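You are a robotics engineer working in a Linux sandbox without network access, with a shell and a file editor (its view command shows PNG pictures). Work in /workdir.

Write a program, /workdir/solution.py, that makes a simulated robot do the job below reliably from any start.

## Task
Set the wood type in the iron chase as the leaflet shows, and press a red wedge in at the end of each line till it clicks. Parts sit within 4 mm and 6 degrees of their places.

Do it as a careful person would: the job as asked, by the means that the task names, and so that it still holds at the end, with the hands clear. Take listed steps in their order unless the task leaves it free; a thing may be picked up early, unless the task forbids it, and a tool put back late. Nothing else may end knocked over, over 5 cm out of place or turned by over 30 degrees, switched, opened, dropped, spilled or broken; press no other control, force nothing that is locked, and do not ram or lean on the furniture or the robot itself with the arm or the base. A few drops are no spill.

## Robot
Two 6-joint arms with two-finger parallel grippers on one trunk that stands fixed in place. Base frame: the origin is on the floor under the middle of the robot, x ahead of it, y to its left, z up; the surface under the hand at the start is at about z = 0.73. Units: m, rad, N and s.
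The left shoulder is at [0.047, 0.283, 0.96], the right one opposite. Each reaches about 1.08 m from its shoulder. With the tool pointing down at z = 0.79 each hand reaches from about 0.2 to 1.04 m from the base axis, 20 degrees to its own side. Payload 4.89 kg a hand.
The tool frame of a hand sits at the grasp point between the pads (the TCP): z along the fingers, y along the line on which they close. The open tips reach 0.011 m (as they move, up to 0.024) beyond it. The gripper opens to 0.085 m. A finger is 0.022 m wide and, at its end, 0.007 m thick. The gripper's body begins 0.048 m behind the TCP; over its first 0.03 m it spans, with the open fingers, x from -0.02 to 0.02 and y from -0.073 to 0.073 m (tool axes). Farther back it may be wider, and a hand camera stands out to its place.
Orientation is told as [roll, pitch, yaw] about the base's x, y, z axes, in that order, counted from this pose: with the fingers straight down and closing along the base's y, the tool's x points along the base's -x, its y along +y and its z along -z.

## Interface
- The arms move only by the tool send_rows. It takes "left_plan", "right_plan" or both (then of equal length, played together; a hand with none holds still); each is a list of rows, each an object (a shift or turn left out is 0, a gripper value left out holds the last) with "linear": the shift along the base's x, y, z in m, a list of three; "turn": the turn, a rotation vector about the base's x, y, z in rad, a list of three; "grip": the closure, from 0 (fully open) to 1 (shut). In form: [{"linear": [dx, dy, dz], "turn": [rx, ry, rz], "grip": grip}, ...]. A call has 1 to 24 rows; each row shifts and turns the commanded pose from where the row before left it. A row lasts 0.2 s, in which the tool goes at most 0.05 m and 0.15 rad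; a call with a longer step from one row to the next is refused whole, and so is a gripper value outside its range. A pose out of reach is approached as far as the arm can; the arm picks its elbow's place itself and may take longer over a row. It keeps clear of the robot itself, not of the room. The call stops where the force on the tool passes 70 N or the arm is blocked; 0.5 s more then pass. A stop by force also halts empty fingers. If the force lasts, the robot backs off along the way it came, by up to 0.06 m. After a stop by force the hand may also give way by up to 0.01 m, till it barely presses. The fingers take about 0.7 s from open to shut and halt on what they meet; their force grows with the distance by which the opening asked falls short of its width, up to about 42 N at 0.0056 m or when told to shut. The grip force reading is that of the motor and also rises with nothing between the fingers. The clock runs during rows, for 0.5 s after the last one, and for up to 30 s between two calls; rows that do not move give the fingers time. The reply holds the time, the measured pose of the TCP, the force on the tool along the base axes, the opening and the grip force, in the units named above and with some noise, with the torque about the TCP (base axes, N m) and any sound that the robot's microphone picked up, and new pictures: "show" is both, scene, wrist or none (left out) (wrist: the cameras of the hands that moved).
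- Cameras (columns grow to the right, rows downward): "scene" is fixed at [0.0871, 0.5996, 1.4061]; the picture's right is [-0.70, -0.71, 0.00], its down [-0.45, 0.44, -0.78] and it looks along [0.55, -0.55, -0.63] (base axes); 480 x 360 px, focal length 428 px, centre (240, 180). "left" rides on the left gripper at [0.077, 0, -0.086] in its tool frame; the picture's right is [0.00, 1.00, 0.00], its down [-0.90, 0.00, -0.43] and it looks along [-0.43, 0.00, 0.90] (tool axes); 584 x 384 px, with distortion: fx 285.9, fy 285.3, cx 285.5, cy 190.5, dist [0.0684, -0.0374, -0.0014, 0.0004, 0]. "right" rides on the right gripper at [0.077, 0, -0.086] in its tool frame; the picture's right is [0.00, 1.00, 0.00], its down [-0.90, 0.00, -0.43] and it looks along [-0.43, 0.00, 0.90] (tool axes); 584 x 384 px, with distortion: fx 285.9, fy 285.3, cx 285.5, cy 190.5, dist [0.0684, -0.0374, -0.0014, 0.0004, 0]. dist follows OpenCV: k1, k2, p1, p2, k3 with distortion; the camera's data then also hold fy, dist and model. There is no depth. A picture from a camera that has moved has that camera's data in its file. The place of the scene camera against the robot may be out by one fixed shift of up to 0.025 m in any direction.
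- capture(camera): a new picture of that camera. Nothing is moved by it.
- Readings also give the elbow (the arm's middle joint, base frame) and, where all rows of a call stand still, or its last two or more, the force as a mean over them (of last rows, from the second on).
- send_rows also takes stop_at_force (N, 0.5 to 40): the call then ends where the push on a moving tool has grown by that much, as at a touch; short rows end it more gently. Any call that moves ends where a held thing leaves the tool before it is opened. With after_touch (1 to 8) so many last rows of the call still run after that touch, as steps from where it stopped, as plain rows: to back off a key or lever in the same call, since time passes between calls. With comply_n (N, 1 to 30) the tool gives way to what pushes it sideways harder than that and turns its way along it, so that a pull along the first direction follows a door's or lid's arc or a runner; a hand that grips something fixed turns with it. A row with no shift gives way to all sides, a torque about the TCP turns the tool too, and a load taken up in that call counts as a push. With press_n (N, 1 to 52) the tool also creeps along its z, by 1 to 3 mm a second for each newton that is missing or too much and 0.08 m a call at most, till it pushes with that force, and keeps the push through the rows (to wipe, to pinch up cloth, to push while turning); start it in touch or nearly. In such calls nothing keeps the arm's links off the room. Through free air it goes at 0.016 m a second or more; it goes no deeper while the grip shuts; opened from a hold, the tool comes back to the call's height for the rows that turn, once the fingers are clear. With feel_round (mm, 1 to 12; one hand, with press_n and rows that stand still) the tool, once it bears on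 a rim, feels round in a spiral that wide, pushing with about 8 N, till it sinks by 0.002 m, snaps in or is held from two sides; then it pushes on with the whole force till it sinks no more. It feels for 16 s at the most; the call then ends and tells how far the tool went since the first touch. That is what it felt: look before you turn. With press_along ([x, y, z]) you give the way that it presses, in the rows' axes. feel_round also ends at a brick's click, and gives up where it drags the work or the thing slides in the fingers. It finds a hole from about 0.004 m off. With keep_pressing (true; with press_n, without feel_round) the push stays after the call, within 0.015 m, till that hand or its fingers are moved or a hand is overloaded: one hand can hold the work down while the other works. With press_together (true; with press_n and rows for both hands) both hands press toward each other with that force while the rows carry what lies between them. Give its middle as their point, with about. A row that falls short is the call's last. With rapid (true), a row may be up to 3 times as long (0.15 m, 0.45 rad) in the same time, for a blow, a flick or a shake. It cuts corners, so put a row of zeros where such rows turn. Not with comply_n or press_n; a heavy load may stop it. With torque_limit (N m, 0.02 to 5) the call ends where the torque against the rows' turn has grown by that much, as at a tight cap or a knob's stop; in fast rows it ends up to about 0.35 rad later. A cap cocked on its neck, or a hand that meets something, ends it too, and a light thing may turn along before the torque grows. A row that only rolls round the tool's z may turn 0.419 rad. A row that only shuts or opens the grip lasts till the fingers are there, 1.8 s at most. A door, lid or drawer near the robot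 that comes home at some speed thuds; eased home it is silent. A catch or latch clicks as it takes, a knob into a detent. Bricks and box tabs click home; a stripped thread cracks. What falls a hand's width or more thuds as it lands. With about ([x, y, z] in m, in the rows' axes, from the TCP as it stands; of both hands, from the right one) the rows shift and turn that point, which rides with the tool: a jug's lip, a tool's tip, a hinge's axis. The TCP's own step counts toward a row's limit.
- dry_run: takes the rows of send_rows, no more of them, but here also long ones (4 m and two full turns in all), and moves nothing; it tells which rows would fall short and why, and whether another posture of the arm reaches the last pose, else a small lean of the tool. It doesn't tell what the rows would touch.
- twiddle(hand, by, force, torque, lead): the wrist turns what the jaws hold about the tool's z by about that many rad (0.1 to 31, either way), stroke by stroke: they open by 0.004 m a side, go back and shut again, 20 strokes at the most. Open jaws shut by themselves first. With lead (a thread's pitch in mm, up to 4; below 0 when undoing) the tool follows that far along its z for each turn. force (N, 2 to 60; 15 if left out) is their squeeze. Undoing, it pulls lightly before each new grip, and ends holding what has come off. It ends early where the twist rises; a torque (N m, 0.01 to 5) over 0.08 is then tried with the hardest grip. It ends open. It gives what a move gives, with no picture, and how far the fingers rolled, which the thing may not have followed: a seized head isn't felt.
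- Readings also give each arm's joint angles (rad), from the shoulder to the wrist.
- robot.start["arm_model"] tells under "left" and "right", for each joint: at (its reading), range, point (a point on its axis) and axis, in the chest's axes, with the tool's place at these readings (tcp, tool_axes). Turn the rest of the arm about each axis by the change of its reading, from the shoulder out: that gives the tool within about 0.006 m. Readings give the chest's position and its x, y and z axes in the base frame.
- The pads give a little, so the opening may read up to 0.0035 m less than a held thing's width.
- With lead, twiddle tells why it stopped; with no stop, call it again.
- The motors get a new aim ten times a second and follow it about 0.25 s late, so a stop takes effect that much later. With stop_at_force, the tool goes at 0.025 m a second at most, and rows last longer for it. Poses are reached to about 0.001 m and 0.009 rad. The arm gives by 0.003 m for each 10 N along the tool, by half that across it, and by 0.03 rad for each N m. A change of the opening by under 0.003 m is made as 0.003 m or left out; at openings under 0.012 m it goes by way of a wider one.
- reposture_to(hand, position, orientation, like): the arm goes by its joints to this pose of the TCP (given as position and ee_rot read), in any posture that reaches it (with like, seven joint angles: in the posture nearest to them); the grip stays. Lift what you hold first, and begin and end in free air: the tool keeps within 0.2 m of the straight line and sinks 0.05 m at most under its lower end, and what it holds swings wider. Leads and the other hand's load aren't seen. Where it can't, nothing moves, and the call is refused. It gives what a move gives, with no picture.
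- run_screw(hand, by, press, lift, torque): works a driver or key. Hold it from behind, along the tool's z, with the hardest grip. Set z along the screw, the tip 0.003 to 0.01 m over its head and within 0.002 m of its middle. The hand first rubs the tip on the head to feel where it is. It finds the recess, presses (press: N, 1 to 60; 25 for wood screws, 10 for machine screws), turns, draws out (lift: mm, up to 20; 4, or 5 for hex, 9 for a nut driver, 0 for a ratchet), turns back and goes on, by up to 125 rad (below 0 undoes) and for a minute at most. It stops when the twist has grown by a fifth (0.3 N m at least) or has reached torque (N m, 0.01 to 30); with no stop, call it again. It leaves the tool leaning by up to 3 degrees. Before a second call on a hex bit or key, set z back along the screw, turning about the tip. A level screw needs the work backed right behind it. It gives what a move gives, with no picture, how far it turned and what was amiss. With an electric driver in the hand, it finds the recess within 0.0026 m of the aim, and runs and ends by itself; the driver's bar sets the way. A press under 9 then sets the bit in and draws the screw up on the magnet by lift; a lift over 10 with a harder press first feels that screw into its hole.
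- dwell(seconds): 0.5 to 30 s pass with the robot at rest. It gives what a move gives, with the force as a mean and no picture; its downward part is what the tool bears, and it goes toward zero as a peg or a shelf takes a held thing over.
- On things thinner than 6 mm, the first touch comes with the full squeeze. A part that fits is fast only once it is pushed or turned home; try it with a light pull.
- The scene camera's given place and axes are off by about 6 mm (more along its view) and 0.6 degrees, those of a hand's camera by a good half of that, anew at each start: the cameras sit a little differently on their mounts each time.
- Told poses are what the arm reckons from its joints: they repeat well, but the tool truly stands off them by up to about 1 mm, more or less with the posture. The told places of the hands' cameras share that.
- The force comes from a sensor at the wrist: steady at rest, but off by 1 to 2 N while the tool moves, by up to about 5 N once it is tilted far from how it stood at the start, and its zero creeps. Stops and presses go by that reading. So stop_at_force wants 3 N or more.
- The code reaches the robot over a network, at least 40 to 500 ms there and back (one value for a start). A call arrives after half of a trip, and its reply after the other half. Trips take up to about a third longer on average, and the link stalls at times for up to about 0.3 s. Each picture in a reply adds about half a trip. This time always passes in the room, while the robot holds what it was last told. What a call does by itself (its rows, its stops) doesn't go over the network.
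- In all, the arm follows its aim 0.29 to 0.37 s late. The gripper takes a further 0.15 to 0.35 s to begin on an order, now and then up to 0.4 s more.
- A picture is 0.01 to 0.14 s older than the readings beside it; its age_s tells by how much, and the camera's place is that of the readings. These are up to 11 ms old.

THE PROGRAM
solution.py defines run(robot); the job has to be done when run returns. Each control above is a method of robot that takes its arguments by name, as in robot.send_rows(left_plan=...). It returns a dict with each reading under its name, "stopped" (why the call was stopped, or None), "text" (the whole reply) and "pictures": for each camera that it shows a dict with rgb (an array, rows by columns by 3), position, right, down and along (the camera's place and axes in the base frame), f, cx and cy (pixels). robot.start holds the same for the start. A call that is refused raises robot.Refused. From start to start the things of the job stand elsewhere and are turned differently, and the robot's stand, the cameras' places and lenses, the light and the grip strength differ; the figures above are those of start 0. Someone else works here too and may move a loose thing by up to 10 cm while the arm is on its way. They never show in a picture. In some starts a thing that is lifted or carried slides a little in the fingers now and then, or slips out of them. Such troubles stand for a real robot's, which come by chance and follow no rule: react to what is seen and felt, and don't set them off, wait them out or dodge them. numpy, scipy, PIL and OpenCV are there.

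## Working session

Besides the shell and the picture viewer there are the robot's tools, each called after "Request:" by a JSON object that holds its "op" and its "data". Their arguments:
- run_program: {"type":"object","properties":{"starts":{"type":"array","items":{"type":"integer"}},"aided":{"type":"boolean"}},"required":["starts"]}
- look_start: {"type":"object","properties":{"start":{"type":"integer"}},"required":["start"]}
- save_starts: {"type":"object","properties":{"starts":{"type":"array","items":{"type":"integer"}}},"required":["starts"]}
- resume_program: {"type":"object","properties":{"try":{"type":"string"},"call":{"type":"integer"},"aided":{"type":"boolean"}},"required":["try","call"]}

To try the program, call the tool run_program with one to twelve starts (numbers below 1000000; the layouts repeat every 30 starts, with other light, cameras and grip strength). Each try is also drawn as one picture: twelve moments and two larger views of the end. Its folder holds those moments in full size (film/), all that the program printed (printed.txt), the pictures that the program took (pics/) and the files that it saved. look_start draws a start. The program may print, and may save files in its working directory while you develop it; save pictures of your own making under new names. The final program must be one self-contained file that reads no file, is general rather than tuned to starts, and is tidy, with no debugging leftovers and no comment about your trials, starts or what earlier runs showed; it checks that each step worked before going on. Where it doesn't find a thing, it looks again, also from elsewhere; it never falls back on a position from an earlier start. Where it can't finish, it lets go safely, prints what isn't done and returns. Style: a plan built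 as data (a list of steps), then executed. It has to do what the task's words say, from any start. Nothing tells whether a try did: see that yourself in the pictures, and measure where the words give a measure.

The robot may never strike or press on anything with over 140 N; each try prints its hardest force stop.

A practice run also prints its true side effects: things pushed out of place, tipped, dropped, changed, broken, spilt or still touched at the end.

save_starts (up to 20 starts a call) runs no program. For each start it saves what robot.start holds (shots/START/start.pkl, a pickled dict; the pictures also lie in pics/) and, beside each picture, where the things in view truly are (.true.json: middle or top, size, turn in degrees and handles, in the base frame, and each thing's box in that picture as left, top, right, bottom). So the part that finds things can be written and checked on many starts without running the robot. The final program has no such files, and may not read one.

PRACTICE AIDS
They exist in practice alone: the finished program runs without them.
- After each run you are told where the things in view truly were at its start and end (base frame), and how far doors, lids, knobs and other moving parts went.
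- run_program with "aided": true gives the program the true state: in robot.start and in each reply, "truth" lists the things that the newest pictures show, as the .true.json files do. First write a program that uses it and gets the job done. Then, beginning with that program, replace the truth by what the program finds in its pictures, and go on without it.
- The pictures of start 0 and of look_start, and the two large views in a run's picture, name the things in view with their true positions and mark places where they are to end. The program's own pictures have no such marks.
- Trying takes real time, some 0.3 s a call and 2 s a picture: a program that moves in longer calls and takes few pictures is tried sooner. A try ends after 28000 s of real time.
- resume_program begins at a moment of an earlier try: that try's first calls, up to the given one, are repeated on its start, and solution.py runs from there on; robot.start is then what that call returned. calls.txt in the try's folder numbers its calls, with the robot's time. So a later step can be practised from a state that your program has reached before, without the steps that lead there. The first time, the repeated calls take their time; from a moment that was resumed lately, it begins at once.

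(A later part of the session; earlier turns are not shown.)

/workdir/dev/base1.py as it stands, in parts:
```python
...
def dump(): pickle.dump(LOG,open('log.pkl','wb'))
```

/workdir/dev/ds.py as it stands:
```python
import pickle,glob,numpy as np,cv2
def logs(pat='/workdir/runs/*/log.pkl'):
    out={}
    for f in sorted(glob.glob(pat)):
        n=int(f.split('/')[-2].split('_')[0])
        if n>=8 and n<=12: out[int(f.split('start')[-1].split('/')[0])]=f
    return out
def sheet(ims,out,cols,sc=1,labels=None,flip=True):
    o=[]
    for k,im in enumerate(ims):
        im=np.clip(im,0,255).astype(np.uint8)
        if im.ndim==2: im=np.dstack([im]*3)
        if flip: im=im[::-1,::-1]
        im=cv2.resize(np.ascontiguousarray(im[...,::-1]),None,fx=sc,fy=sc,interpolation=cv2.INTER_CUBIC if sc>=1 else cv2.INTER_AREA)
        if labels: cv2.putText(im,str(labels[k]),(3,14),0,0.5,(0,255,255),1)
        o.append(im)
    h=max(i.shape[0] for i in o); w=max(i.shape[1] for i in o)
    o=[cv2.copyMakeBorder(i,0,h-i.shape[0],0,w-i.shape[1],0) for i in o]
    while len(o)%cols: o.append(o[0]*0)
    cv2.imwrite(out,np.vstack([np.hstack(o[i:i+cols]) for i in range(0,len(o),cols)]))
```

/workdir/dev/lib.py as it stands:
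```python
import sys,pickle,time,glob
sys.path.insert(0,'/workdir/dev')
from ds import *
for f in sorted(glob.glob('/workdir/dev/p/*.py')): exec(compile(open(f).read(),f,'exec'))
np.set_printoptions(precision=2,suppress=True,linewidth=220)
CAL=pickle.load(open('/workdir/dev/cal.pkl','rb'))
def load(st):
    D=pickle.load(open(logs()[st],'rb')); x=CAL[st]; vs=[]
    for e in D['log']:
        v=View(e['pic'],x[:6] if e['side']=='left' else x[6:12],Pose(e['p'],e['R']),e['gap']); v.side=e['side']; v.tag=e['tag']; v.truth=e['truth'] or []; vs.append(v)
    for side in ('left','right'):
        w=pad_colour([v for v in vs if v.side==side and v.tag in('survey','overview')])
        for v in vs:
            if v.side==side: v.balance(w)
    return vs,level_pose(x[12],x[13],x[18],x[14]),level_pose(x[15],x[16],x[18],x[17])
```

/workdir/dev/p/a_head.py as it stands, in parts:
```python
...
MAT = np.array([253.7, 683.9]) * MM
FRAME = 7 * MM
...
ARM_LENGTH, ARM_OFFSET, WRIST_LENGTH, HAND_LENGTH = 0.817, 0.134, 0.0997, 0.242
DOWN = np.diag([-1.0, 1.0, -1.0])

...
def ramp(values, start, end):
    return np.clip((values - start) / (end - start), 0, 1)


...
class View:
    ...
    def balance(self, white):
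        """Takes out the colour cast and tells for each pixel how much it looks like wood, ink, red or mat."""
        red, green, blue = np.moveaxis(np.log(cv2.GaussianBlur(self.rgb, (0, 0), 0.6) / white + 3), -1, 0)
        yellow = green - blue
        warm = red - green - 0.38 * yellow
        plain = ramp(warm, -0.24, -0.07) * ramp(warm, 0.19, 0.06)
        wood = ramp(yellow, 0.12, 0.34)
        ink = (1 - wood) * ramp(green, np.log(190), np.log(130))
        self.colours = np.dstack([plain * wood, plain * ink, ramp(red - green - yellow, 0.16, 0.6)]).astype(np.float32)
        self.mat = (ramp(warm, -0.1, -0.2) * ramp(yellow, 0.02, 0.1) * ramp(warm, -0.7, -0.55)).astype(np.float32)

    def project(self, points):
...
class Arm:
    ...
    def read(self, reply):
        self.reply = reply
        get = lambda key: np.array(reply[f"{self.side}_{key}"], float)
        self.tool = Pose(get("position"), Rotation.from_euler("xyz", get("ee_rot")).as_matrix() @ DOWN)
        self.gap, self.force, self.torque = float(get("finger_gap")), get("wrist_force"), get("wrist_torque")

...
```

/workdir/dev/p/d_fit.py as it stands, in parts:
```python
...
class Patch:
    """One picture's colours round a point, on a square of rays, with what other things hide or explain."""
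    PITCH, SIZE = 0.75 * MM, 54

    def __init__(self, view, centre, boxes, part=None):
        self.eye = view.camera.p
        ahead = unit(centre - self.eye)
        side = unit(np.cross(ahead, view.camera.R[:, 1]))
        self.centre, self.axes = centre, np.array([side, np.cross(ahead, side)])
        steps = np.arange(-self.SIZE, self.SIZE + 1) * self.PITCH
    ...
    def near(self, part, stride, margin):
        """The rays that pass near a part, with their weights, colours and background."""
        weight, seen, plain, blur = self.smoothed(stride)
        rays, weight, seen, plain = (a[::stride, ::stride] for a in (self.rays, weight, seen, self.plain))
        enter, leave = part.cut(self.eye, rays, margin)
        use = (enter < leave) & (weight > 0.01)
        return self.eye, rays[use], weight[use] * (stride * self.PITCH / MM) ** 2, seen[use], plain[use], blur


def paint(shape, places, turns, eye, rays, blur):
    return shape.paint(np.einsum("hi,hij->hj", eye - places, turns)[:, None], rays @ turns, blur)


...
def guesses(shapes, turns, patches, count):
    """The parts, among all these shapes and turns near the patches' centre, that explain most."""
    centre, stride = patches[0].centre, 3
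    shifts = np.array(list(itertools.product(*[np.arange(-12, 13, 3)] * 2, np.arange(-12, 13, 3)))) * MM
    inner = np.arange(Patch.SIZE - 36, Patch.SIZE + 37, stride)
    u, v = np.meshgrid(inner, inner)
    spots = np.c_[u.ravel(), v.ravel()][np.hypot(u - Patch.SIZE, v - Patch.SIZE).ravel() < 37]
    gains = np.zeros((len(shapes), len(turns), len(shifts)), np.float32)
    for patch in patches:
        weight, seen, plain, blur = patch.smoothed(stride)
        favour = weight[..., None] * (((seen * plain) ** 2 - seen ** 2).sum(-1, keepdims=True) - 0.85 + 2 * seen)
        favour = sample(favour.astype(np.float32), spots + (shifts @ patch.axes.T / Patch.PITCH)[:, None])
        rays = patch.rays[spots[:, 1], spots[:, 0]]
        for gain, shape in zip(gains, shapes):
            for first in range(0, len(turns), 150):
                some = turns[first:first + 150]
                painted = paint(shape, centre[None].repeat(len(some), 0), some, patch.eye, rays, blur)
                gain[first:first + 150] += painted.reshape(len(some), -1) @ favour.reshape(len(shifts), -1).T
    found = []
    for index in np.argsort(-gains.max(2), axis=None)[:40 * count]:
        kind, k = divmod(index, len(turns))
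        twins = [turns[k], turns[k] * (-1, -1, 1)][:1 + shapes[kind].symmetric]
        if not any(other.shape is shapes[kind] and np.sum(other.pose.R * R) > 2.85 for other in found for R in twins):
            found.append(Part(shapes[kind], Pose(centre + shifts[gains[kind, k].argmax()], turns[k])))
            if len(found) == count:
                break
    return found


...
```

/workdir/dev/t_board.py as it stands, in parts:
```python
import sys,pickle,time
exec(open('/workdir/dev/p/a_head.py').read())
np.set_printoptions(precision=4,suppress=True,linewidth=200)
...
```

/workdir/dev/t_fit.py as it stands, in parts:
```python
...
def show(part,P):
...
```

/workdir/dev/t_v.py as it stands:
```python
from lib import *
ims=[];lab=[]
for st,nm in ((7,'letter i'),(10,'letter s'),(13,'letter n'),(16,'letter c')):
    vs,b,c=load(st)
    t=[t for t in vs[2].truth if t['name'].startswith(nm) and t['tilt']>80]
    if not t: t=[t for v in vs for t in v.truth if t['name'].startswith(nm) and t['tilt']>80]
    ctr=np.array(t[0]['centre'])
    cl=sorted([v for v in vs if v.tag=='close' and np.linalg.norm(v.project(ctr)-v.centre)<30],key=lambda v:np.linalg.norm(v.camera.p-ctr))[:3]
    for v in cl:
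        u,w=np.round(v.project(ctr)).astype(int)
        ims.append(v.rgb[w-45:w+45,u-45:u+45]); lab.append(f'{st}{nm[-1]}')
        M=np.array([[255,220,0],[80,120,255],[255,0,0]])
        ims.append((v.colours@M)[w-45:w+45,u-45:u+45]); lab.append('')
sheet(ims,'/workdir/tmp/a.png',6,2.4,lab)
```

View /workdir/tmp/a.png

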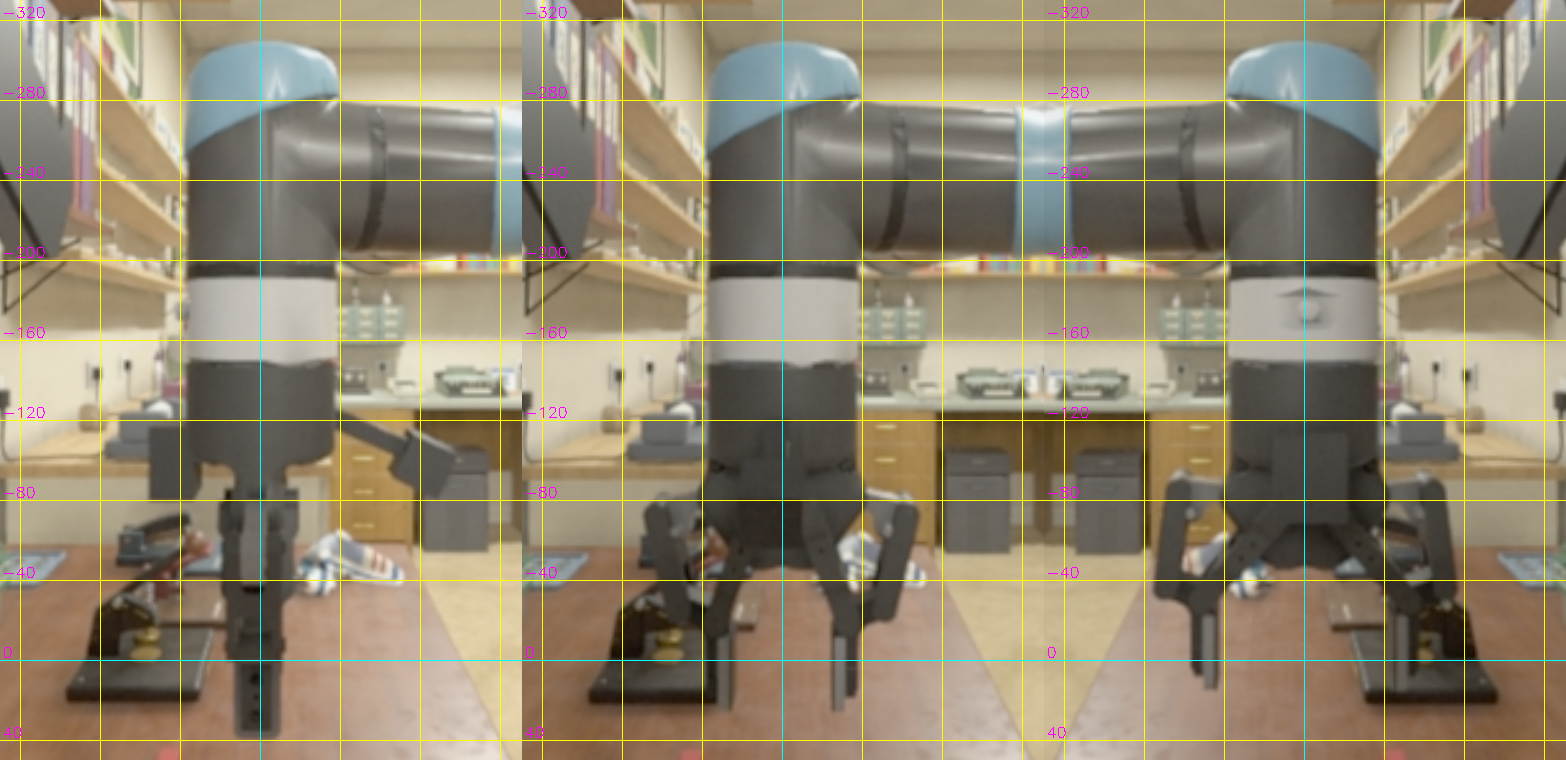

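```bash
cd /workdir/dev; python3 - <<'E'
s=open('p/a_head.py').read()
a=s.index('        plain = ramp(warm, -0.24'); b=s.index('        self.mat = ')
s=s[:a]+'''        plain = np.maximum(ramp(warm, -0.24, -0.07), ramp(self.rgb[..., 0], 235, 250)) * ramp(warm, 0.19, 0.06)
        wood = plain * ramp(yellow, 0.12, 0.34)
        light = self.rgb @ LUMA
        wood_light = cv2.dilate(cv2.GaussianBlur(light, (0, 0), 0.9) * (wood > 0.5), np.ones((17, 17)))
        dark = ramp(cv2.GaussianBlur(light, (0, 0), 0.5) / (wood_light + 1), 0.72, 0.5)
        self.colours = np.dstack([wood * (1 - dark), plain * dark, ramp(red - green - yellow, 0.16, 0.6)]).astype(np.float32)
'''+s[b:]
s=s.replace('DOWN = np.diag','LUMA = np.float32([0.3, 0.59, 0.11])\nDOWN = np.diag')
open('p/a_head.py','w').write(s)
E
python3 t_v.py; python3 t_fit.py 7 10 | cut -c1-170; cp ../tmp/a.png ../tmp/b.png; python3 t_v.py
```

```text
7 C C OK  [ 0.62 -0.56 -0.15] yaw -0.0 tilt 0.1/0 [('C', (0.73), (0.092)), ('C', (0.73), (0.092)), ('S', (0.58), (0.25))] 4 0.4 0.8
7 A A OK  [ 0.53  0.07 -0.08] yaw 0.2 tilt 1.1/0 [('A', (0.77), (0.106)), ('A', (0.77), (0.106)), ('A', (0.43), (0.426))] 4 0.7 1.0
7 R R OK  [ 0.25 -0.32  0.34] yaw 0.1 tilt 0.5/0 [('R', (0.66), (0.082)), ('B', (0.52), (0.234)), ('B', (0.48), (0.277))] 4 0.4 0.7
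7 D D OK  [ 0.54 -0.12 -0.12] yaw 0.4 tilt 1.5/0 [('D', (0.76), (0.086)), ('D', (0.67), (0.178)), ('D', (0.67), (0.178))] 4 0.4 0.8
7 S S OK  [ 0.27 -0.59 -0.09] yaw -0.4 tilt 1.1/0 [('S', (0.55), (0.095)), ('C', (0.34), (0.291)), ('E', (0.33), (0.323))] 3 0.4 0.6
7 C C OK  [ 0.69 -0.46  0.31] yaw 1.6 tilt 1.6/0 [('C', (0.65), (0.175)), ('C', (0.65), (0.175)), ('S', (0.51), (0.326))] 4 0.8 0.7
7 O O OK  [ 0.24 -0.62  0.32] yaw 0.2 tilt 0.6/0 [('O', (0.65), (0.066)), ('O', (0.65), (0.066)), ('D', (0.59), (0.14))] 4 0.5 0.9
7 I I OK  [0.71 0.63 0.64] yaw 86.9 tilt 108.4/90 [('I', (0.79), (0.11)), ('I', (0.79), (0.112)), ('I', (0.79), (0.116))] 4 4.0 1.2
7 N N OK  [0.63 0.48 0.44] yaw 0.6 tilt 25.7/24 [('N', (0.68), (0.06)), ('N', (0.68), (0.06)), ('N', (0.68), (0.06))] 4 4.5 1.5
7 S S OK  [0.17 0.12 0.73] yaw 0.6 tilt 2.8/0 [('S', (0.56), (0.197)), ('E', (0.41), (0.36)), ('E', (0.41), (0.357))] 4 0.4 0.7
7 B B OK  [ 0.44 -0.33 -0.12] yaw 0.9 tilt 1.7/0 [('B', (0.71), (0.092)), ('B', (0.64), (0.17)), ('S', (0.53), (0.309))] 4 0.4 0.8
7 O O OK  [ 0.51 -0.36  0.05] yaw -0.5 tilt 0.6/0 [('O', (0.46), (0.121)), ('O', (0.46), (0.121)), ('O', (0.46), (0.121))] 4 0.5 0.9
7 O O OK  [ 0.54 -0.3   0.22] yaw 1.0 tilt 1.0/0 [('O', (0.78), (0.087)), ('O', (0.78), (0.087)), ('D', (0.7), (0.178))] 4 0.5 0.9
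7 K K OK  [ 0.5  -0.4   0.06] yaw -0.0 tilt 1.3/0 [('K', (0.73), (0.134)), ('R', (0.51), (0.373)), ('N', (0.43), (0.406))] 4 0.4 0.9
7 S S OK  [ 0.4  -0.28  0.11] yaw -0.3 tilt 1.2/0 [('S', (0.69), (0.079)), ('C', (0.49), (0.271)), ('E', (0.49), (0.304))] 4 0.4 0.7
7 wedge wedge OK  [-0.08 -0.32  0.83] yaw 0.6 tilt 4.8/0 [('wedge', (0.95), (0.01)), ('wedge', (0.95), (0.01)), ('wedge', (0.94), (0.026))] 3 0.3 0.3
10 C C OK  [ 0.26 -0.53 -0.59] yaw 0.9 tilt 1.3/0 [('C', (0.43), (0.255)), ('C', (0.26), (0.428)), ('D', (0.25), (0.381))] 3 0.3 0.5
10 A A OK  [ 0.28  0.34 -0.64] yaw 0.3 tilt 5.3/0 [('A', (0.6), (0.123)), ('A', (0.6), (0.123)), ('N', (0.36), (0.359))] 4 0.3 0.7
10 R R OK  [ 0.53 -0.83 -0.24] yaw 0.2 tilt 0.4/0 [('R', (0.7), (0.079)), ('B', (0.56), (0.232)), ('B', (0.52), (0.272))] 4 0.4 0.7
10 D D OK  [ 0.32 -0.48 -0.37] yaw 0.3 tilt 2.0/0 [('D', (0.76), (0.093)), ('D', (0.76), (0.093)), ('D', (0.65), (0.206))] 4 0.7 0.8
10 S S OK  [-0.16 -0.09  0.68] yaw 13.2 tilt 94.5/90 [('S', (0.79), (0.086)), ('I', (0.79), (0.092)), ('C', (0.78), (0.097))] 4 3.3 1.6
10 C C OK  [-0.05 -0.74 -0.36] yaw 0.3 tilt 0.5/0 [('C', (0.69), (0.086)), ('C', (0.69), (0.086)), ('S', (0.54), (0.249))] 4 0.6 0.7
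10 O O OK  [ 0.02 -0.71 -0.42] yaw 0.3 tilt 0.5/0 [('O', (0.71), (0.041)), ('O', (0.71), (0.041)), ('D', (0.64), (0.124))] 4 0.5 0.9
10 I I OK  [ 0.07 -0.29 -0.66] yaw -0.0 tilt 1.3/0 [('I', (0.75), (0.045)), ('I', (0.75), (0.045)), ('I', (0.75), (0.045))] 4 0.3 0.5
10 N N OK  [-0.32 -0.44 -0.24] yaw 1.4 tilt 1.4/0 [('N', (0.55), (0.047)), ('K', (0.38), (0.237)), ('K', (0.31), (0.304))] 4 0.3 0.7
10 S S OK  [ 0.26 -0.34  0.04] yaw -0.3 tilt 3.5/0 [('S', (0.62), (0.134)), ('E', (0.46), (0.309)), ('E', (0.45), (0.312))] 4 0.3 0.7
10 B B OK  [ 0.38 -0.65 -0.43] yaw 0.2 tilt 0.6/0 [('B', (0.77), (0.05)), ('B', (0.68), (0.14)), ('R', (0.59), (0.22))] 4 0.4 0.7
10 O O OK  [ 0.76 -0.81 -0.3 ] yaw -0.6 tilt 2.5/0 [('O', (0.68), (0.167)), ('O', (0.68), (0.167)), ('D', (0.63), (0.215))] 4 0.5 1.0
10 O O OK  [ 0.26 -0.7  -0.6 ] yaw 0.2 tilt 0.7/0 [('O', (0.81), (0.036)), ('O', (0.81), (0.036)), ('D', (0.72), (0.132))] 4 0.7 0.9
10 K K OK  [-0.17 -0.78 -0.23] yaw 0.3 tilt 1.3/0 [('K', (0.71), (0.084)), ('K', (0.71), (0.084)), ('R', (0.47), (0.346))] 4 0.3 0.8
10 S S OK  [-0.66 -0.19  0.48] yaw -1.2 tilt 44.9/44 [('S', (0.58), (0.087)), ('S', (0.58), (0.087)), ('S', (0.58), (0.087))] 4 3.7 1.5
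10 wedge wedge OK  [-0.87 -0.59  0.9 ] yaw 16.1 tilt 86.5/90 [('wedge', (0.94), (0.048)), ('wedge', (0.94), (0.048)), ('wedge', (0.94), (0.048))] 4 3.3 0.7
```

View /workdir/tmp/a.png

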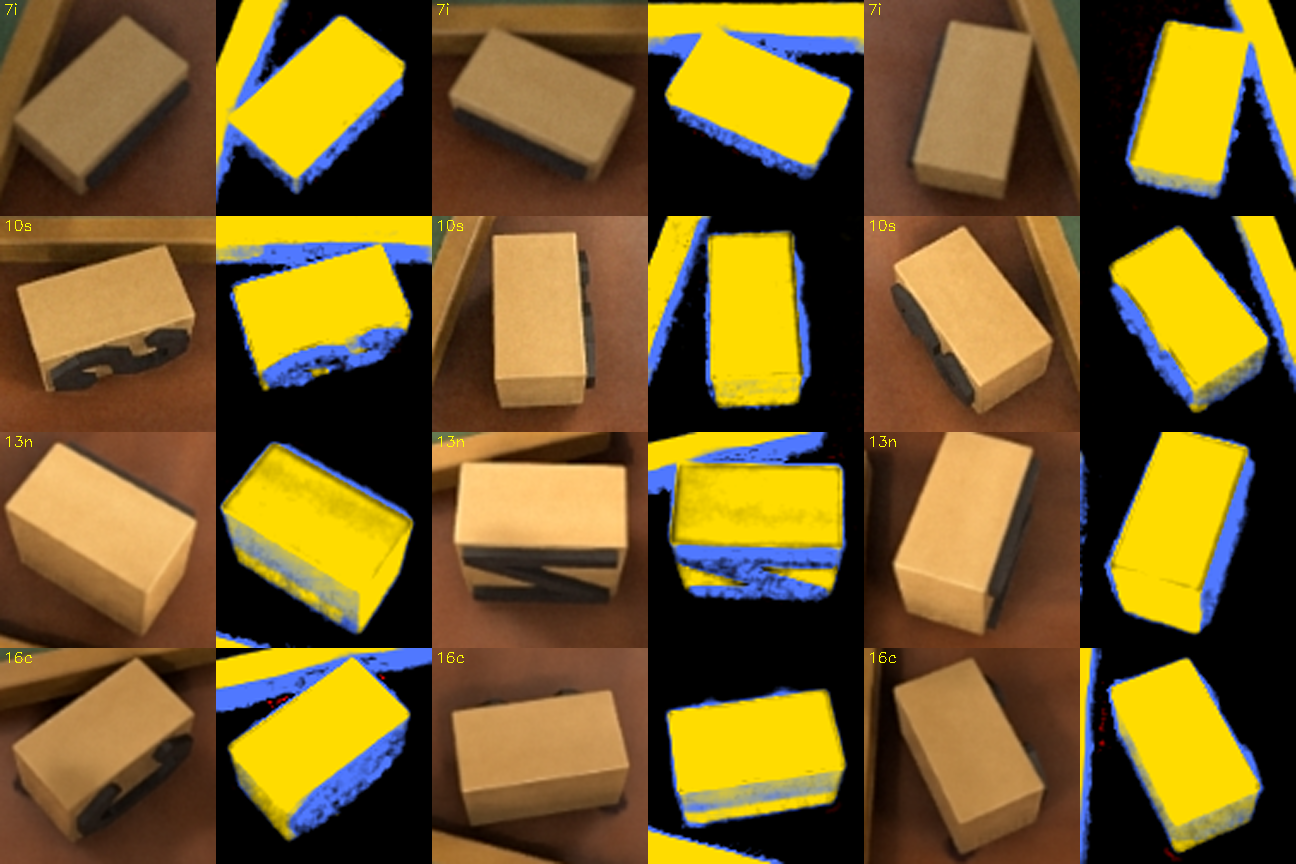

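```bash
cd /workdir/dev; python3 - <<'E'
s=open('p/a_head.py').read()
s=s.replace("/ (wood_light + 1), 0.72, 0.5)","/ (wood_light + 1) + 0.6 * yellow, 0.95, 0.73)")
open('p/a_head.py','w').write(s)
E
cat > t_obs.py <<'E'
from lib import *
ims=[]
for st in (0,7):
    vs,b,c=load(st)
    for v in [v for v in vs if v.tag=='overview']:
        im=v.rgb.copy()
        def seg(a,bb,col):
            p=v.project(b(np.linspace(a,bb,30))); cv2.polylines(im,[np.round(p).astype(np.int32)],False,col,1)
        xb=MAT[0]/2+FRAME+0.027; yb=MAT[1]/2+FRAME+0.12
        for h,col in ((-0.012,(0,255,0)),(0.088,(255,0,255))):
            seg((xb,-0.6,h),(xb,0.6,h),col)
            for s in (1,-1): seg((-0.3,s*yb,h),(0.3,s*yb,h),col)
        seg((-0.25,-0.6,-0.012),(-0.25,0.6,-0.012),(0,255,255))
        ims.append(im)
sheet(ims,'/workdir/tmp/a.png',2,1.3)
E
python3 t_obs.py
```

```text
(no output)
```

View /workdir/tmp/a.png

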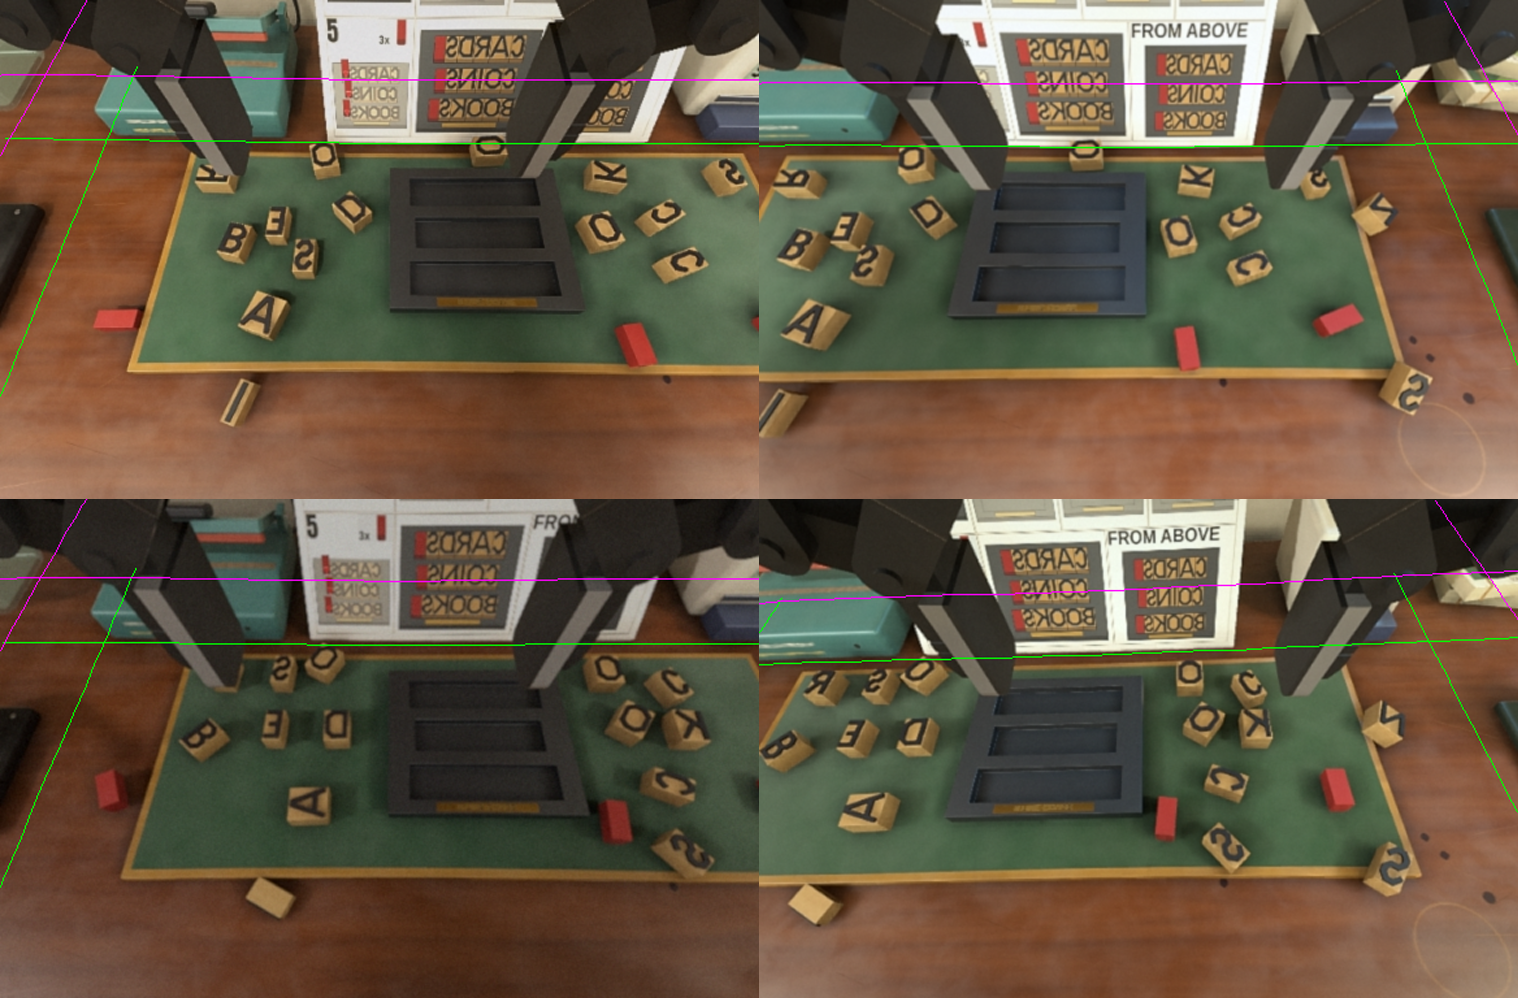

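```bash
cd /workdir/dev; mkdir -p old; cp -r p old/p2; rm p/*.py
cat > p/a_geometry.py <<'E'
"""Sets three lines of wood type in an iron chase and locks each with a red wedge.

The hand cameras are calibrated on the finger pads, the board and the chase. Every block and wedge is then found by
fitting its model to the pictures. A part that lies on its side or is out of one arm's reach is first stood on a free
spot of the mat. The job itself is the list of steps in PLAN at the end of this file.
"""
import itertools
from collections import Counter
from dataclasses import dataclass, field

import cv2
import numpy as np
from scipy.spatial.transform import Rotation

MM = 0.001
X, Y, Z = np.eye(3)

# The lines from far to near. Type is a mirror image: each line starts at the right and has its wedge at the left.
WORDS = ("CARDS", "COINS", "BOOKS")
WEDGE = "wedge"

# Sizes of the things on the bench.
MAT, FRAME, BOARD_HEIGHT, BOARD_TOP = np.array([253.7, 683.9]) * MM, 7 * MM, 12 * MM, 0.742
ROOM_BEHIND, ROOM_BESIDE = 26 * MM, 120 * MM
CHASE = np.array([175.8, 195.9, 15.7]) * MM
POCKET_WIDTH, POCKET_PITCH, POCKET_DEPTH = 38.8 * MM, 54 * MM, 9.5 * MM
POCKET_LENGTHS = np.array([149.2, 139.1, 153.6]) * MM
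LENGTH, TYPE_HEIGHT, RELIEF, STROKE = 38 * MM, 23 * MM, 3 * MM, 5.3 * MM
WEDGE_SIZE, WEDGE_CHAMFER = np.array([18, 38, 20]) * MM, np.array([2.5, 3]) * MM
# Width of each block and the middle lines of its letter, in mm, as seen from above.
LETTERS = {
    "A": (33, [(-12, -14.8, -1.4, 14.6, 1.4, 14.6, 12, -14.8), (-9, -7, 9, -7)]),
    "B": (24, [(8, 0, -3.5, 0, -8, 4.7, -8, 9.7, -3.3, 14.6, 8, 14.6, 8, -14.6, -3.3, -14.6, -8, -9.7, -8, -4.7,
                -3.5, 0)]),
    "C": (22, [(-7.2, 8, -2.4, 14.6, 2.4, 14.6, 7.2, 8, 7.2, -8, 2.4, -14.6, -2.4, -14.6, -7.2, -8)]),
    "D": (27, [(9.6, 14.6, -3.8, 14.6, -9.6, 8.8, -9.6, -8.8, -3.8, -14.6, 9.6, -14.6, 9.6, 14.6)]),
    "E": (19, [(-6, 14.6, 5.7, 14.6, 5.7, -14.6, -6, -14.6), (5.7, 0, -2.5, 0)]),
    "I": (14, [(0, 14.8, 0, -14.8)]),
    "K": (28, [(10.2, 14.8, 10.2, -14.8), (-10.3, 14.8, 10, -3), (2, 3.5, -10.3, -14.8)]),
    "N": (32, [(-11.8, 14.8, -11.8, -14.8, 11.8, 14.8, 11.8, -14.8)]),
    "O": (30, [(4.5, 14.6, 10.8, 8.8, 10.8, -8.8, 4.5, -14.6, -4.5, -14.6, -10.8, -8.8, -10.8, 8.8, -4.5, 14.6,
                4.5, 14.6)]),
    "R": (26, [(8.8, -14.8, 8.8, 14.6, -3, 14.6, -8.7, 9.2, -8.7, 4.4, -3.3, -0.8, 8.8, -0.8),
               (-0.5, -1, -8.7, -14.6)]),
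    "S": (21, [(-6.6, 9, -2.8, 14.6, 2.8, 14.6, 6.6, 9.3, 6.6, 5.2, 2.8, 0, -2.8, 0, -6.6, -5.2, -6.6, -9.3,
                -2.8, -14.6, 2.8, -14.6, 6.6, -9)]),
}

# Sizes of the robot.
FULL_GAP, FINGER_WIDTH = 0.0852, 22 * MM
PAD_INNER, PAD_OUTER, PAD_END = 1.46 * MM, 6.6 * MM, 3.2 * MM
ARM_LENGTH, ARM_OFFSET, WRIST_LENGTH, HAND_LENGTH = 0.817, 0.134, 0.0997, 0.242
DOWN = np.diag([-1.0, 1.0, -1.0])


# ---------------------------------------------------------------------------------------------------- geometry

def turn(vector):
    return Rotation.from_rotvec(vector).as_matrix()


def turn_of(matrix):
    return Rotation.from_matrix(matrix).as_rotvec()


def norm(v):
    return np.linalg.norm(v, axis=-1)


def unit(v):
    return v / np.maximum(norm(v), 1e-12)[..., None]


def turn_between(a, b):
    """The rotation vector that takes direction a to direction b by the shortest way."""
    axis = np.cross(a, b)
    return (unit(axis) if norm(axis) > 1e-9 else X) * np.arctan2(norm(axis), a @ b)


def ramp(values, start, end):
    return np.clip((values - start) / (end - start), 0, 1)


def grid(*steps):
    return np.stack(np.meshgrid(*steps, indexing="ij"), -1)


def corners(low, high):
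    return grid(*zip(low, high)).reshape(-1, 3)


@dataclass(frozen=True, eq=False)
class Pose:
    p: np.ndarray
    R: np.ndarray = field(default_factory=lambda: np.eye(3))

    def __call__(self, points):
        return np.asarray(points) @ self.R.T + self.p

    def __matmul__(self, other):
        return Pose(self(other.p), self.R @ other.R)

    def local(self, points):
        return (np.asarray(points) - self.p) @ self.R

    def inverse(self):
        return Pose(-self.p @ self.R, self.R.T)

    def moved(self, shift, spin=None):
        return Pose(self.p + shift, self.R if spin is None else turn(spin) @ self.R)

    def at_height(self, z):
        return self.moved((z - self.p[2]) * Z)

    @property
    def yaw(self):
        return np.arctan2(self.R[1, 0], self.R[0, 0])


def level_pose(x, y, z, yaw):
    return Pose(np.array([x, y, z], float), turn(yaw * Z))


HALF_TURN = level_pose(0, 0, 0, np.pi)


@dataclass(eq=False)
class Box:
    """Something solid, with the colours (wood, ink, red) that it may show."""
    pose: Pose
    half: np.ndarray
    shows: tuple = (0, 0, 0)

    def cut(self, eye, rays, margin):
        """Where rays enter and leave the box."""
        eye, rays = self.pose.local(eye), rays @ self.pose.R + 1e-9
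        low, high = (-self.half - margin - eye) / rays, (self.half + margin - eye) / rays
        return np.minimum(low, high).max(-1), np.maximum(low, high).min(-1)

    def distance(self, points):
        out = np.abs(self.pose.local(points)) - self.half
        return norm(np.maximum(out, 0)) + np.minimum(out.max(-1), 0)

    def separation(self, centres, turns, halves):
        """How far each of many boxes is at least from this one, by separating axes; negative where they overlap."""
        R, t = self.pose.R.T @ turns, self.pose.local(centres)
        size = np.abs(R)
        own = np.abs(t) - self.half - np.einsum("nij,nj->ni", size, halves)
        theirs = np.abs(np.einsum("nij,ni->nj", R, t)) - halves - self.half @ size
        a, b = [1, 2, 0], [2, 0, 1]
        edges = (np.abs(t[:, b, None] * R[:, a] - t[:, a, None] * R[:, b])
                 - self.half[a, None] * size[:, b] - self.half[b, None] * size[:, a]
                 - halves[:, None, a] * size[:, :, b] - halves[:, None, b] * size[:, :, a])
        edges = np.where(size < 0.99, edges / np.sqrt(np.maximum(1 - R * R, 0.01)), -np.inf)
        return np.maximum(np.maximum(own, theirs).max(1), edges.max((1, 2)))

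    @property
    def foot(self):
        return self.pose.p[2] - np.abs(self.pose.R[2]) @ self.half

    @property
    def top(self):
        return 2 * self.pose.p[2] - self.foot


def box_in(frame, low, high, shows=(0, 0, 0)):
    low, high = np.array(low), np.array(high)
    return Box(frame @ Pose((low + high) / 2), np.abs(high - low) / 2, shows)


def tip_length(gap):
    """How far the finger tips reach beyond the tool's centre at this opening."""
    return np.interp(gap / MM, (0, 20.4, 38.4, 44.4, 50.4, 65.2, 75, 85.2),
                     (23.9, 23.9, 22.8, 21.7, 20.7, 17.4, 14.5, 10.8)) * MM

E
cat > p/b_pictures.py <<'E'

# ---------------------------------------------------------------------------------------------------- pictures

GREY, GREEN, BLUE = np.float32([(0.3, 0.59, 0.11), (-1, 1, 0), (0, 0, 1)])


def blurred(image, sigma):
    return cv2.GaussianBlur(image, (0, 0), sigma)


def sample(image, uv, border=cv2.BORDER_CONSTANT):
    count = uv.size // 2
    rows = np.resize(uv.astype(np.float32), (count // 1024 + 1, 1024, 2))
    values = cv2.remap(image, rows, None, cv2.INTER_LINEAR, borderMode=border)
    return values.reshape((-1,) + image.shape[2:])[:count].reshape(uv.shape[:-1] + image.shape[2:])


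def finger_hulls(gap):
    """Corners of convex bodies that enclose each finger's end, its shank and its links, in the tool frame."""
    tip, side = tip_length(gap) / MM, gap / MM / 2
    outlines = [(11.5, [(side, tip), (side + 7.5, tip), (side + 7.5, tip - 6), (side, tip - 6)]),
                (11.5, [(side, tip - 5), (side + 9, tip - 5), (side + 13, tip - 12), (side + 14, tip - 42),
                        (side, tip - 42)]),
                (15, [(side + 2, tip - 38), (side + 15, tip - 34), (side + 36, tip - 42), (side / 2 + 57, -52),
                      (side / 2 + 57, -78), (side / 2, -78)])]
    return [np.array([(x, sign * y, z) for y, z in outline for x in (-depth, depth)]) * MM
            for depth, outline in outlines for sign in (1, -1)]


@dataclass
class Camera:
    """What is learnt of a hand's camera: its shift and turn on the mount, and the colour that grey takes on."""
    mount: np.ndarray = field(default_factory=lambda: np.zeros(6))
    white: np.ndarray = field(default_factory=lambda: np.ones(3, np.float32))


class View:
    """A hand camera's picture, its geometry, and for each pixel how much it looks like wood, ink, red or mat."""

    def __init__(self, picture, camera, tool, gap):
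        self.rgb = picture["rgb"].astype(np.float32)
        u, _, vt = np.linalg.svd(np.array([picture[key] for key in ("right", "down", "along")], float).T)
        self.told = Pose(np.array(picture["position"], float), u @ vt)
        self.focal = np.array([picture["f"], picture.get("fy", picture["f"])])
        self.centre = np.array([picture["cx"], picture["cy"]])
        self.dist = picture.get("dist", [0] * 5)
        self.camera, self.tool, self.gap = camera, tool, gap
        self.develop()

    def remount(self, mount):
        self.eye = self.told.moved(self.tool.R @ mount[:3], self.tool.R @ mount[3:])

    def develop(self):
        self.remount(self.camera.mount)
        self.free = np.zeros(self.rgb.shape[:2], np.float32)
        self.free[2:-2, 2:-2] = 1
        for hull in finger_hulls(self.gap):
            cv2.fillConvexPoly(self.free, cv2.convexHull(np.round(self.project(self.tool(hull))).astype(np.int32)), 0)
        red, green, blue = np.moveaxis(np.log(blurred(self.rgb, 0.6) / self.camera.white + 3), -1, 0)
        yellow = green - blue
        warm = red - green - 0.38 * yellow
        plain = np.maximum(ramp(warm, -0.24, -0.07), ramp(self.rgb[..., 0], 235, 250)) * ramp(warm, 0.19, 0.06)
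        wood, light = plain * ramp(yellow, 0.12, 0.34), self.rgb @ GREY
        wood_light = cv2.dilate(blurred(light, 0.9) * (wood > 0.5), np.ones((17, 17)))
        dark = ramp(blurred(light, 0.5) / (wood_light + 1) + 0.6 * yellow, 0.95, 0.73)
        self.colours = np.dstack([wood * (1 - dark), plain * dark, ramp(red - green - yellow, 0.16, 0.6)])
        self.colours = self.colours.astype(np.float32)
        self.mat = (ramp(warm, -0.1, -0.2) * ramp(yellow, 0.02, 0.1) * ramp(warm, -0.7, -0.55)).astype(np.float32)

    def project(self, points):
        q = self.eye.local(points)
        depth = np.maximum(q[..., 2], 0.01)
        x, y = q[..., 0] / depth, q[..., 1] / depth
        r = np.minimum(x * x + y * y, 1.8)
        k1, k2, p1, p2, k3 = self.dist
        gain = 1 + r * (k1 + r * (k2 + r * k3))
        bent = [x * gain + 2 * p1 * x * y + p2 * (r + 2 * x * x), y * gain + p1 * (r + 2 * y * y) + 2 * p2 * x * y]
        return np.stack(bent, -1) * self.focal + self.centre

    def sees(self, points):
        """The share of the points that are in the picture and not behind a finger."""
        return sample(self.free, self.project(points)).mean()


def find_rectangle(views, evidence, size, about, leeway, yaws, pitch):
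    """The pose of the level rectangle near a pose that the evidence fills best, and how well it does (up to 1)."""
    span = int((leeway + norm(size[:2]) / 2 + 15 * MM) / pitch)
    steps = np.arange(-span, span + 1) * pitch
    points = about(grid(steps, steps, [0.0])[:, :, 0])
    total, seen = 0, 0
    for view in views:
        uv = view.project(points)
        free = sample(view.free, uv)
        total, seen = total + free * sample(blurred(evidence(view), 1), uv), seen + free
    plan = np.float32(total / np.maximum(seen, 1))
    inner = tuple(int(n) | 1 for n in size[1::-1] / pitch)
    outer = tuple(n + 2 * int(12 * MM / pitch) for n in inner)
    found = []
    for yaw in yaws:
        turned = cv2.warpAffine(plan, cv2.getRotationMatrix2D((span, span), -np.degrees(yaw), 1), plan.shape)
        inside, around = (cv2.boxFilter(turned, -1, box, normalize=False) for box in (inner, outer))
        score = np.where(np.hypot(steps[:, None], steps) < leeway, 2 * inside - around, -np.inf) / np.prod(inner)
        i, j = np.unravel_index(score.argmax(), score.shape)
        found.append((about @ level_pose(0, 0, 0, yaw) @ level_pose(steps[i], steps[j], 0, 0), score[i, j]))
    return max(found, key=lambda item: item[1])


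def rectangle(x, y, z, centre=0.0):
    """The four sides of a level rectangle, anticlockwise from above."""
    ring = np.array([(1, -1, 1), (1, 1, 1), (-1, 1, 1), (-1, -1, 1), (1, -1, 1)]) * (x / 2, y / 2, z) + centre * X
    return list(zip(ring, ring[1:]))


def strew(segments, spacing):
    """Points along segments, each paired with one a little farther on."""
    pairs = []
    for a, b in segments:
        n = max(2, int(norm(b - a) / spacing))
        points = a + (np.arange(n)[:, None] + 1) / (n + 1) * (b - a)
        pairs.append(np.stack([points, points + MM * unit(b - a)]))
    return np.concatenate(pairs, 1)


def pad_edges(gap):
    """The long edges and the end edges of the pads' light side faces, in the tool frame."""
    tip, near, far = tip_length(gap) - PAD_END, gap / 2 + PAD_INNER, gap / 2 + PAD_OUTER
    a, b, c, d = np.array([(FINGER_WIDTH / 2, y, tip - back)
                           for y, back in ((far, 32 * MM), (far, 0), (near, 0), (near, 32 * MM))])
    flip = np.array([1, -1, 1])
    long = [(a, b - 7 * MM * Z), (c - MM * Z, d), (flip * b - 7 * MM * Z, flip * a), (flip * d, flip * c - MM * Z)]
    return strew(long, 1.5 * MM), strew([(b, c), (flip * c, flip * b)], MM)


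def chase_outline(eye):
    top, foot = rectangle(*CHASE), rectangle(*CHASE[:2], 0)
    faces_eye = [np.cross(b - a, Z) @ (eye - a) > 0 for a, b in foot]
    return strew([low if seen else high for low, high, seen in zip(foot, top, faces_eye)], 4 * MM)


MAT_EDGES = strew(rectangle(*MAT, 0), 6 * MM)
POCKET_RIMS = strew([side for line, length in enumerate(POCKET_LENGTHS)
                     for side in rectangle(POCKET_WIDTH, length, CHASE[2], (1 - line) * POCKET_PITCH)], 3 * MM)


@dataclass
class Edges:
    """Edge points that a view should show as a fall in a colour channel (or, if not signed, as any change)."""
    view: View
    points: np.ndarray
    channel: np.ndarray
    signed: bool
    on_hand: bool = False

    def response(self, offsets):
        uv, ahead = self.view.project(self.points)
        along = unit(ahead - uv)[:, None]
        across = along[..., ::-1] * (-1, 1)
        line = uv[:, None] + offsets[:, None] * across
        fall = sum(side * sample(self.view.rgb, line + shift * along - side * 0.8 * across)
                   for side in (1, -1) for shift in (-1.5, 0, 1.5)) @ self.channel / 3
        return (fall if self.signed else np.abs(fall)), uv, across[:, 0]

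    def match(self, reach):
        """For each point: where the picture has that edge, its normal and a weight."""
        offsets = np.arange(-reach - 1, reach + 1.1, 0.5)
        response, uv, across = self.response(offsets)
        response = np.maximum(response, 0)
        peak = offsets[(response * np.exp(-0.5 * (offsets / reach) ** 2)).argmax(1)]
        near = np.abs(offsets - peak[:, None]) <= 1
        strength = (response * near).max(1)
        share = np.maximum(response - 0.6 * strength[:, None], 0) * near + 1e-9
        found = uv + ((share @ offsets) / share.sum(1))[:, None] * across
        weight = strength ** 2 / (strength ** 2 + 25) * (np.abs(peak) <= reach)
        if self.on_hand:
            return found, across, 2 * weight
        free = np.minimum(*(sample(self.view.free, found + side * across) for side in (-2, 2)))
        return found, across, 0.3 * weight * (free > 0.99)


def fit_edges(model, start, spread, reaches):
    """The values that lay the edges of model(values) on those in the pictures, and the share of edges that fit."""
    def misses(values):
        return np.concatenate([((edges.view.project(edges.points[0]) - found) * across).sum(1)
                               for edges, (found, across, _) in zip(model(values), matches)])

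    x = start
    for reach in reaches:
        matches = [edges.match(reach) for edges in model(x)]
        trust, miss = np.concatenate([match[2] for match in matches]), misses(x)
        slope = np.stack([(misses(x + 1e-5 * step) - miss) / 1e-5 for step in np.eye(len(x))], 1)
        change = np.zeros(len(x))
        for _ in range(8):
            weight = trust / (1 + ((miss + slope @ change) / (0.25 * reach)) ** 2) ** 2
            change = -np.linalg.solve(slope.T * weight @ slope + np.diag(spread ** -2.0),
                                      slope.T @ (weight * miss) + (x - start) / spread ** 2)
        x = x + change
    return x, (np.abs(miss + slope @ change) < 0.8) @ trust / (trust.sum() + 1)


def calibrate_on_pads(camera, views):
    """Shifts the camera till the finger pads lie on their pictures, and reads its colour cast off them."""
    def best(shifts, ends):
        total = 0
        for view in views:
            points = view.tool(pad_edges(view.gap)[ends][:, None] - shifts[:, None]).reshape(2, -1, 3)
            response = Edges(view, points, BLUE, signed=not ends).response(np.zeros(1))[0]
            total += np.tanh(response.reshape(len(shifts), -1) / 25).sum(1)
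        return shifts[total.argmax()]

    for view in views:
        view.remount(np.zeros(6))
    steps = np.arange(-14, 15) * MM
    shift = best(grid(steps, steps, [0.0]).reshape(-1, 3), ends=False)
    camera.mount = np.r_[best(shift + np.arange(-20, 20, 0.5)[:, None] * MM * Z, ends=True), 0, 0, 0]
    greys = []
    for view in views:
        view.remount(camera.mount)
        sides = np.array([1, -1]) * (view.gap / 2 + 4 * MM)
        pads = grid([FINGER_WIDTH / 2], sides, tip_length(view.gap) - np.arange(8, 30) * MM).reshape(-1, 3)
        greys.append(sample(view.rgb, view.project(view.tool(pads))).mean(0) + 1)
    camera.white = np.median([grey / grey[1] for grey in greys], 0).astype(np.float32)
    for view in views:
        view.develop()

E
cat > p/c_parts.py <<'E'

# ---------------------------------------------------------------------------------------------------- parts

def miss_distance(vertices, directions, eye, rays):
    """How far rays pass outside a convex body with edges along the given directions; negative inside."""
    worst = -np.inf
    for direction in directions:
        normal = unit(rays @ np.cross(direction, np.eye(3)).astype(np.float32))
        heights = (vertices - eye).astype(np.float32) @ np.swapaxes(normal, -1, -2)
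        worst = np.maximum(worst, np.maximum(heights.min(-2), -heights.max(-2)))
    return worst


class Shape:
    """A letter block or the wedge, about its middle: x across, y along, z up."""
    GRAIN, MIDDLE = 0.2 * MM, 120

    def __init__(self, name):
        self.name, self.directions, self.glyph = name, np.eye(3), None
        self.symmetric = name in ("I", "N", "O", "S", WEDGE)
        if name == WEDGE:
            self.half = WEDGE_SIZE / 2
            (x, y, z), (cut_x, cut_z) = self.half, WEDGE_CHAMFER
            self.vertices = np.r_[corners((-x, -y, cut_z - z), (x, y, z)), corners((cut_x - x, -y, -z), (x - cut_x, y, 0))]
            self.directions = np.r_[self.directions, unit(np.array([(cut_x, 0, cut_z), (-cut_x, 0, cut_z)]))]
        else:
            width, strokes = LETTERS[name]
            self.half = np.array([width * MM, LENGTH, TYPE_HEIGHT]) / 2
            self.vertices = corners(-self.half, self.half - RELIEF * Z)
            self.relief = np.array([self.half * (-1, -1, 1) - RELIEF * Z, self.half])
            lines = np.full((2 * self.MIDDLE + 1,) * 2, 255, np.uint8)
            strokes = [np.round(np.reshape(stroke, (-1, 2)) * MM / self.GRAIN + self.MIDDLE) for stroke in strokes]
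            cv2.polylines(lines, [stroke.astype(np.int32) for stroke in strokes], False, 0)
            self.glyph = np.float32(cv2.distanceTransform(lines, cv2.DIST_L2, 0) * self.GRAIN - STROKE / 2)

    def paint(self, places, turns, eye, rays, blur):
        """Shares of wood, ink and red that the rays from an eye meet, with the shape at each of many poses."""
        def cover(distance):
            return np.clip(0.5 - distance / np.float32(blur), 0, 1)

        eye, rays = np.float32(np.einsum("hi,hij->hj", eye - places, turns)[:, None]), np.float32(rays @ turns)
        body = cover(miss_distance(self.vertices, self.directions, eye, rays))
        if self.glyph is None:
            return np.stack([0 * body, 0 * body, body], -1)
        low, high = ((np.float32(side) - eye) / np.where(rays == 0, 1e-9, rays) for side in self.relief)
        enter, leave = np.minimum(low, high).max(-1), np.maximum(low, high).min(-1)
        nearest = miss_distance(corners(*self.relief), self.directions, eye, rays)
        spots = (eye[..., :2] + (enter + t * (leave - enter))[..., None] * rays[..., :2] for t in (0, 0.33, 0.67, 1))
        strokes = [sample(self.glyph, spot / self.GRAIN + self.MIDDLE, cv2.BORDER_REPLICATE) for spot in spots]
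        ink = cover(np.maximum(nearest, np.min(strokes, 0))) * (1 - body * (eye[..., 2] < self.relief[0, 2]))
        return np.stack([body * (1 - ink), ink, 0 * body], -1)


SHAPES = {name: Shape(name) for name in [*LETTERS, WEDGE]}


class Part(Box):
    """A shape at a pose. Once rated: the picture area it covers and explains (gain), and its share of misfit."""

    def __init__(self, shape, pose):
        super().__init__(pose, shape.half, (0, 0, 1) if shape.name == WEDGE else (1, 1, 0))
        self.shape, self.name = shape, shape.name
        self.area, self.gain, self.misfit, self.inspected = 0.0, 0.0, np.inf, False

    @property
    def tilt(self):
        return np.arccos(np.clip(self.pose.R[2, 2], -1, 1))

    @property
    def upright(self):
        return self.tilt < 0.02

    @property
    def up(self):
        """The axis of the part that is nearest to vertical."""
        return max(np.r_[np.eye(3), -np.eye(3)], key=self.pose.R[2].dot)


class Patch:
    """One picture's colours round a point, on a square of rays, with what other things hide or explain."""
    PITCH, SIZE = 0.75 * MM, 54

    def __init__(self, view, centre, boxes, part=None):
        self.eye, self.centre = view.eye.p, centre
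        distance, ahead = norm(centre - self.eye), unit(centre - self.eye)
        side = unit(np.cross(ahead, view.eye.R[:, 1]))
        self.axes, self.pixel = np.array([side, np.cross(ahead, side)]), distance / view.focal[0]
        steps = np.arange(-self.SIZE, self.SIZE + 1) * self.PITCH
        points = centre + grid(steps, steps)[..., ::-1] @ self.axes
        self.rays, uv = unit(points - self.eye), view.project(points)
        self.seen, self.weight = sample(view.colours, uv), sample(view.free, uv)
        self.plain = np.ones_like(self.seen)
        depth = part.cut(self.eye, self.rays, 0)[0] if part else distance - 12 * MM
        foot = part.foot if part else centre[2] - 8 * MM
        for box in boxes:
            if np.less(*box.cut(self.eye, ahead, 45 * MM)):
                enter, leave = box.cut(self.eye, self.rays, 0.4 * MM + self.pixel)
                hit = (enter < leave) & (leave > 0)
                self.plain[hit] *= 1 - np.array(box.shows)
                if box.top > foot + 2.5 * MM:
                    self.weight[hit & (enter < depth - 2 * MM)] = 0
        self.weight *= min(1.0, 0.2 / distance) ** 2
        self.worth = self.weight[30:-30, 30:-30].mean()

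    def smoothed(self, stride):
        """Weights, colours and background, blurred to suit every stride-th ray, and the width of that blur."""
        weight = blurred(self.weight, 0.55 * stride)
        seen = blurred(self.seen * self.weight[..., None], 0.55 * stride) / (weight[..., None] + 1e-6)
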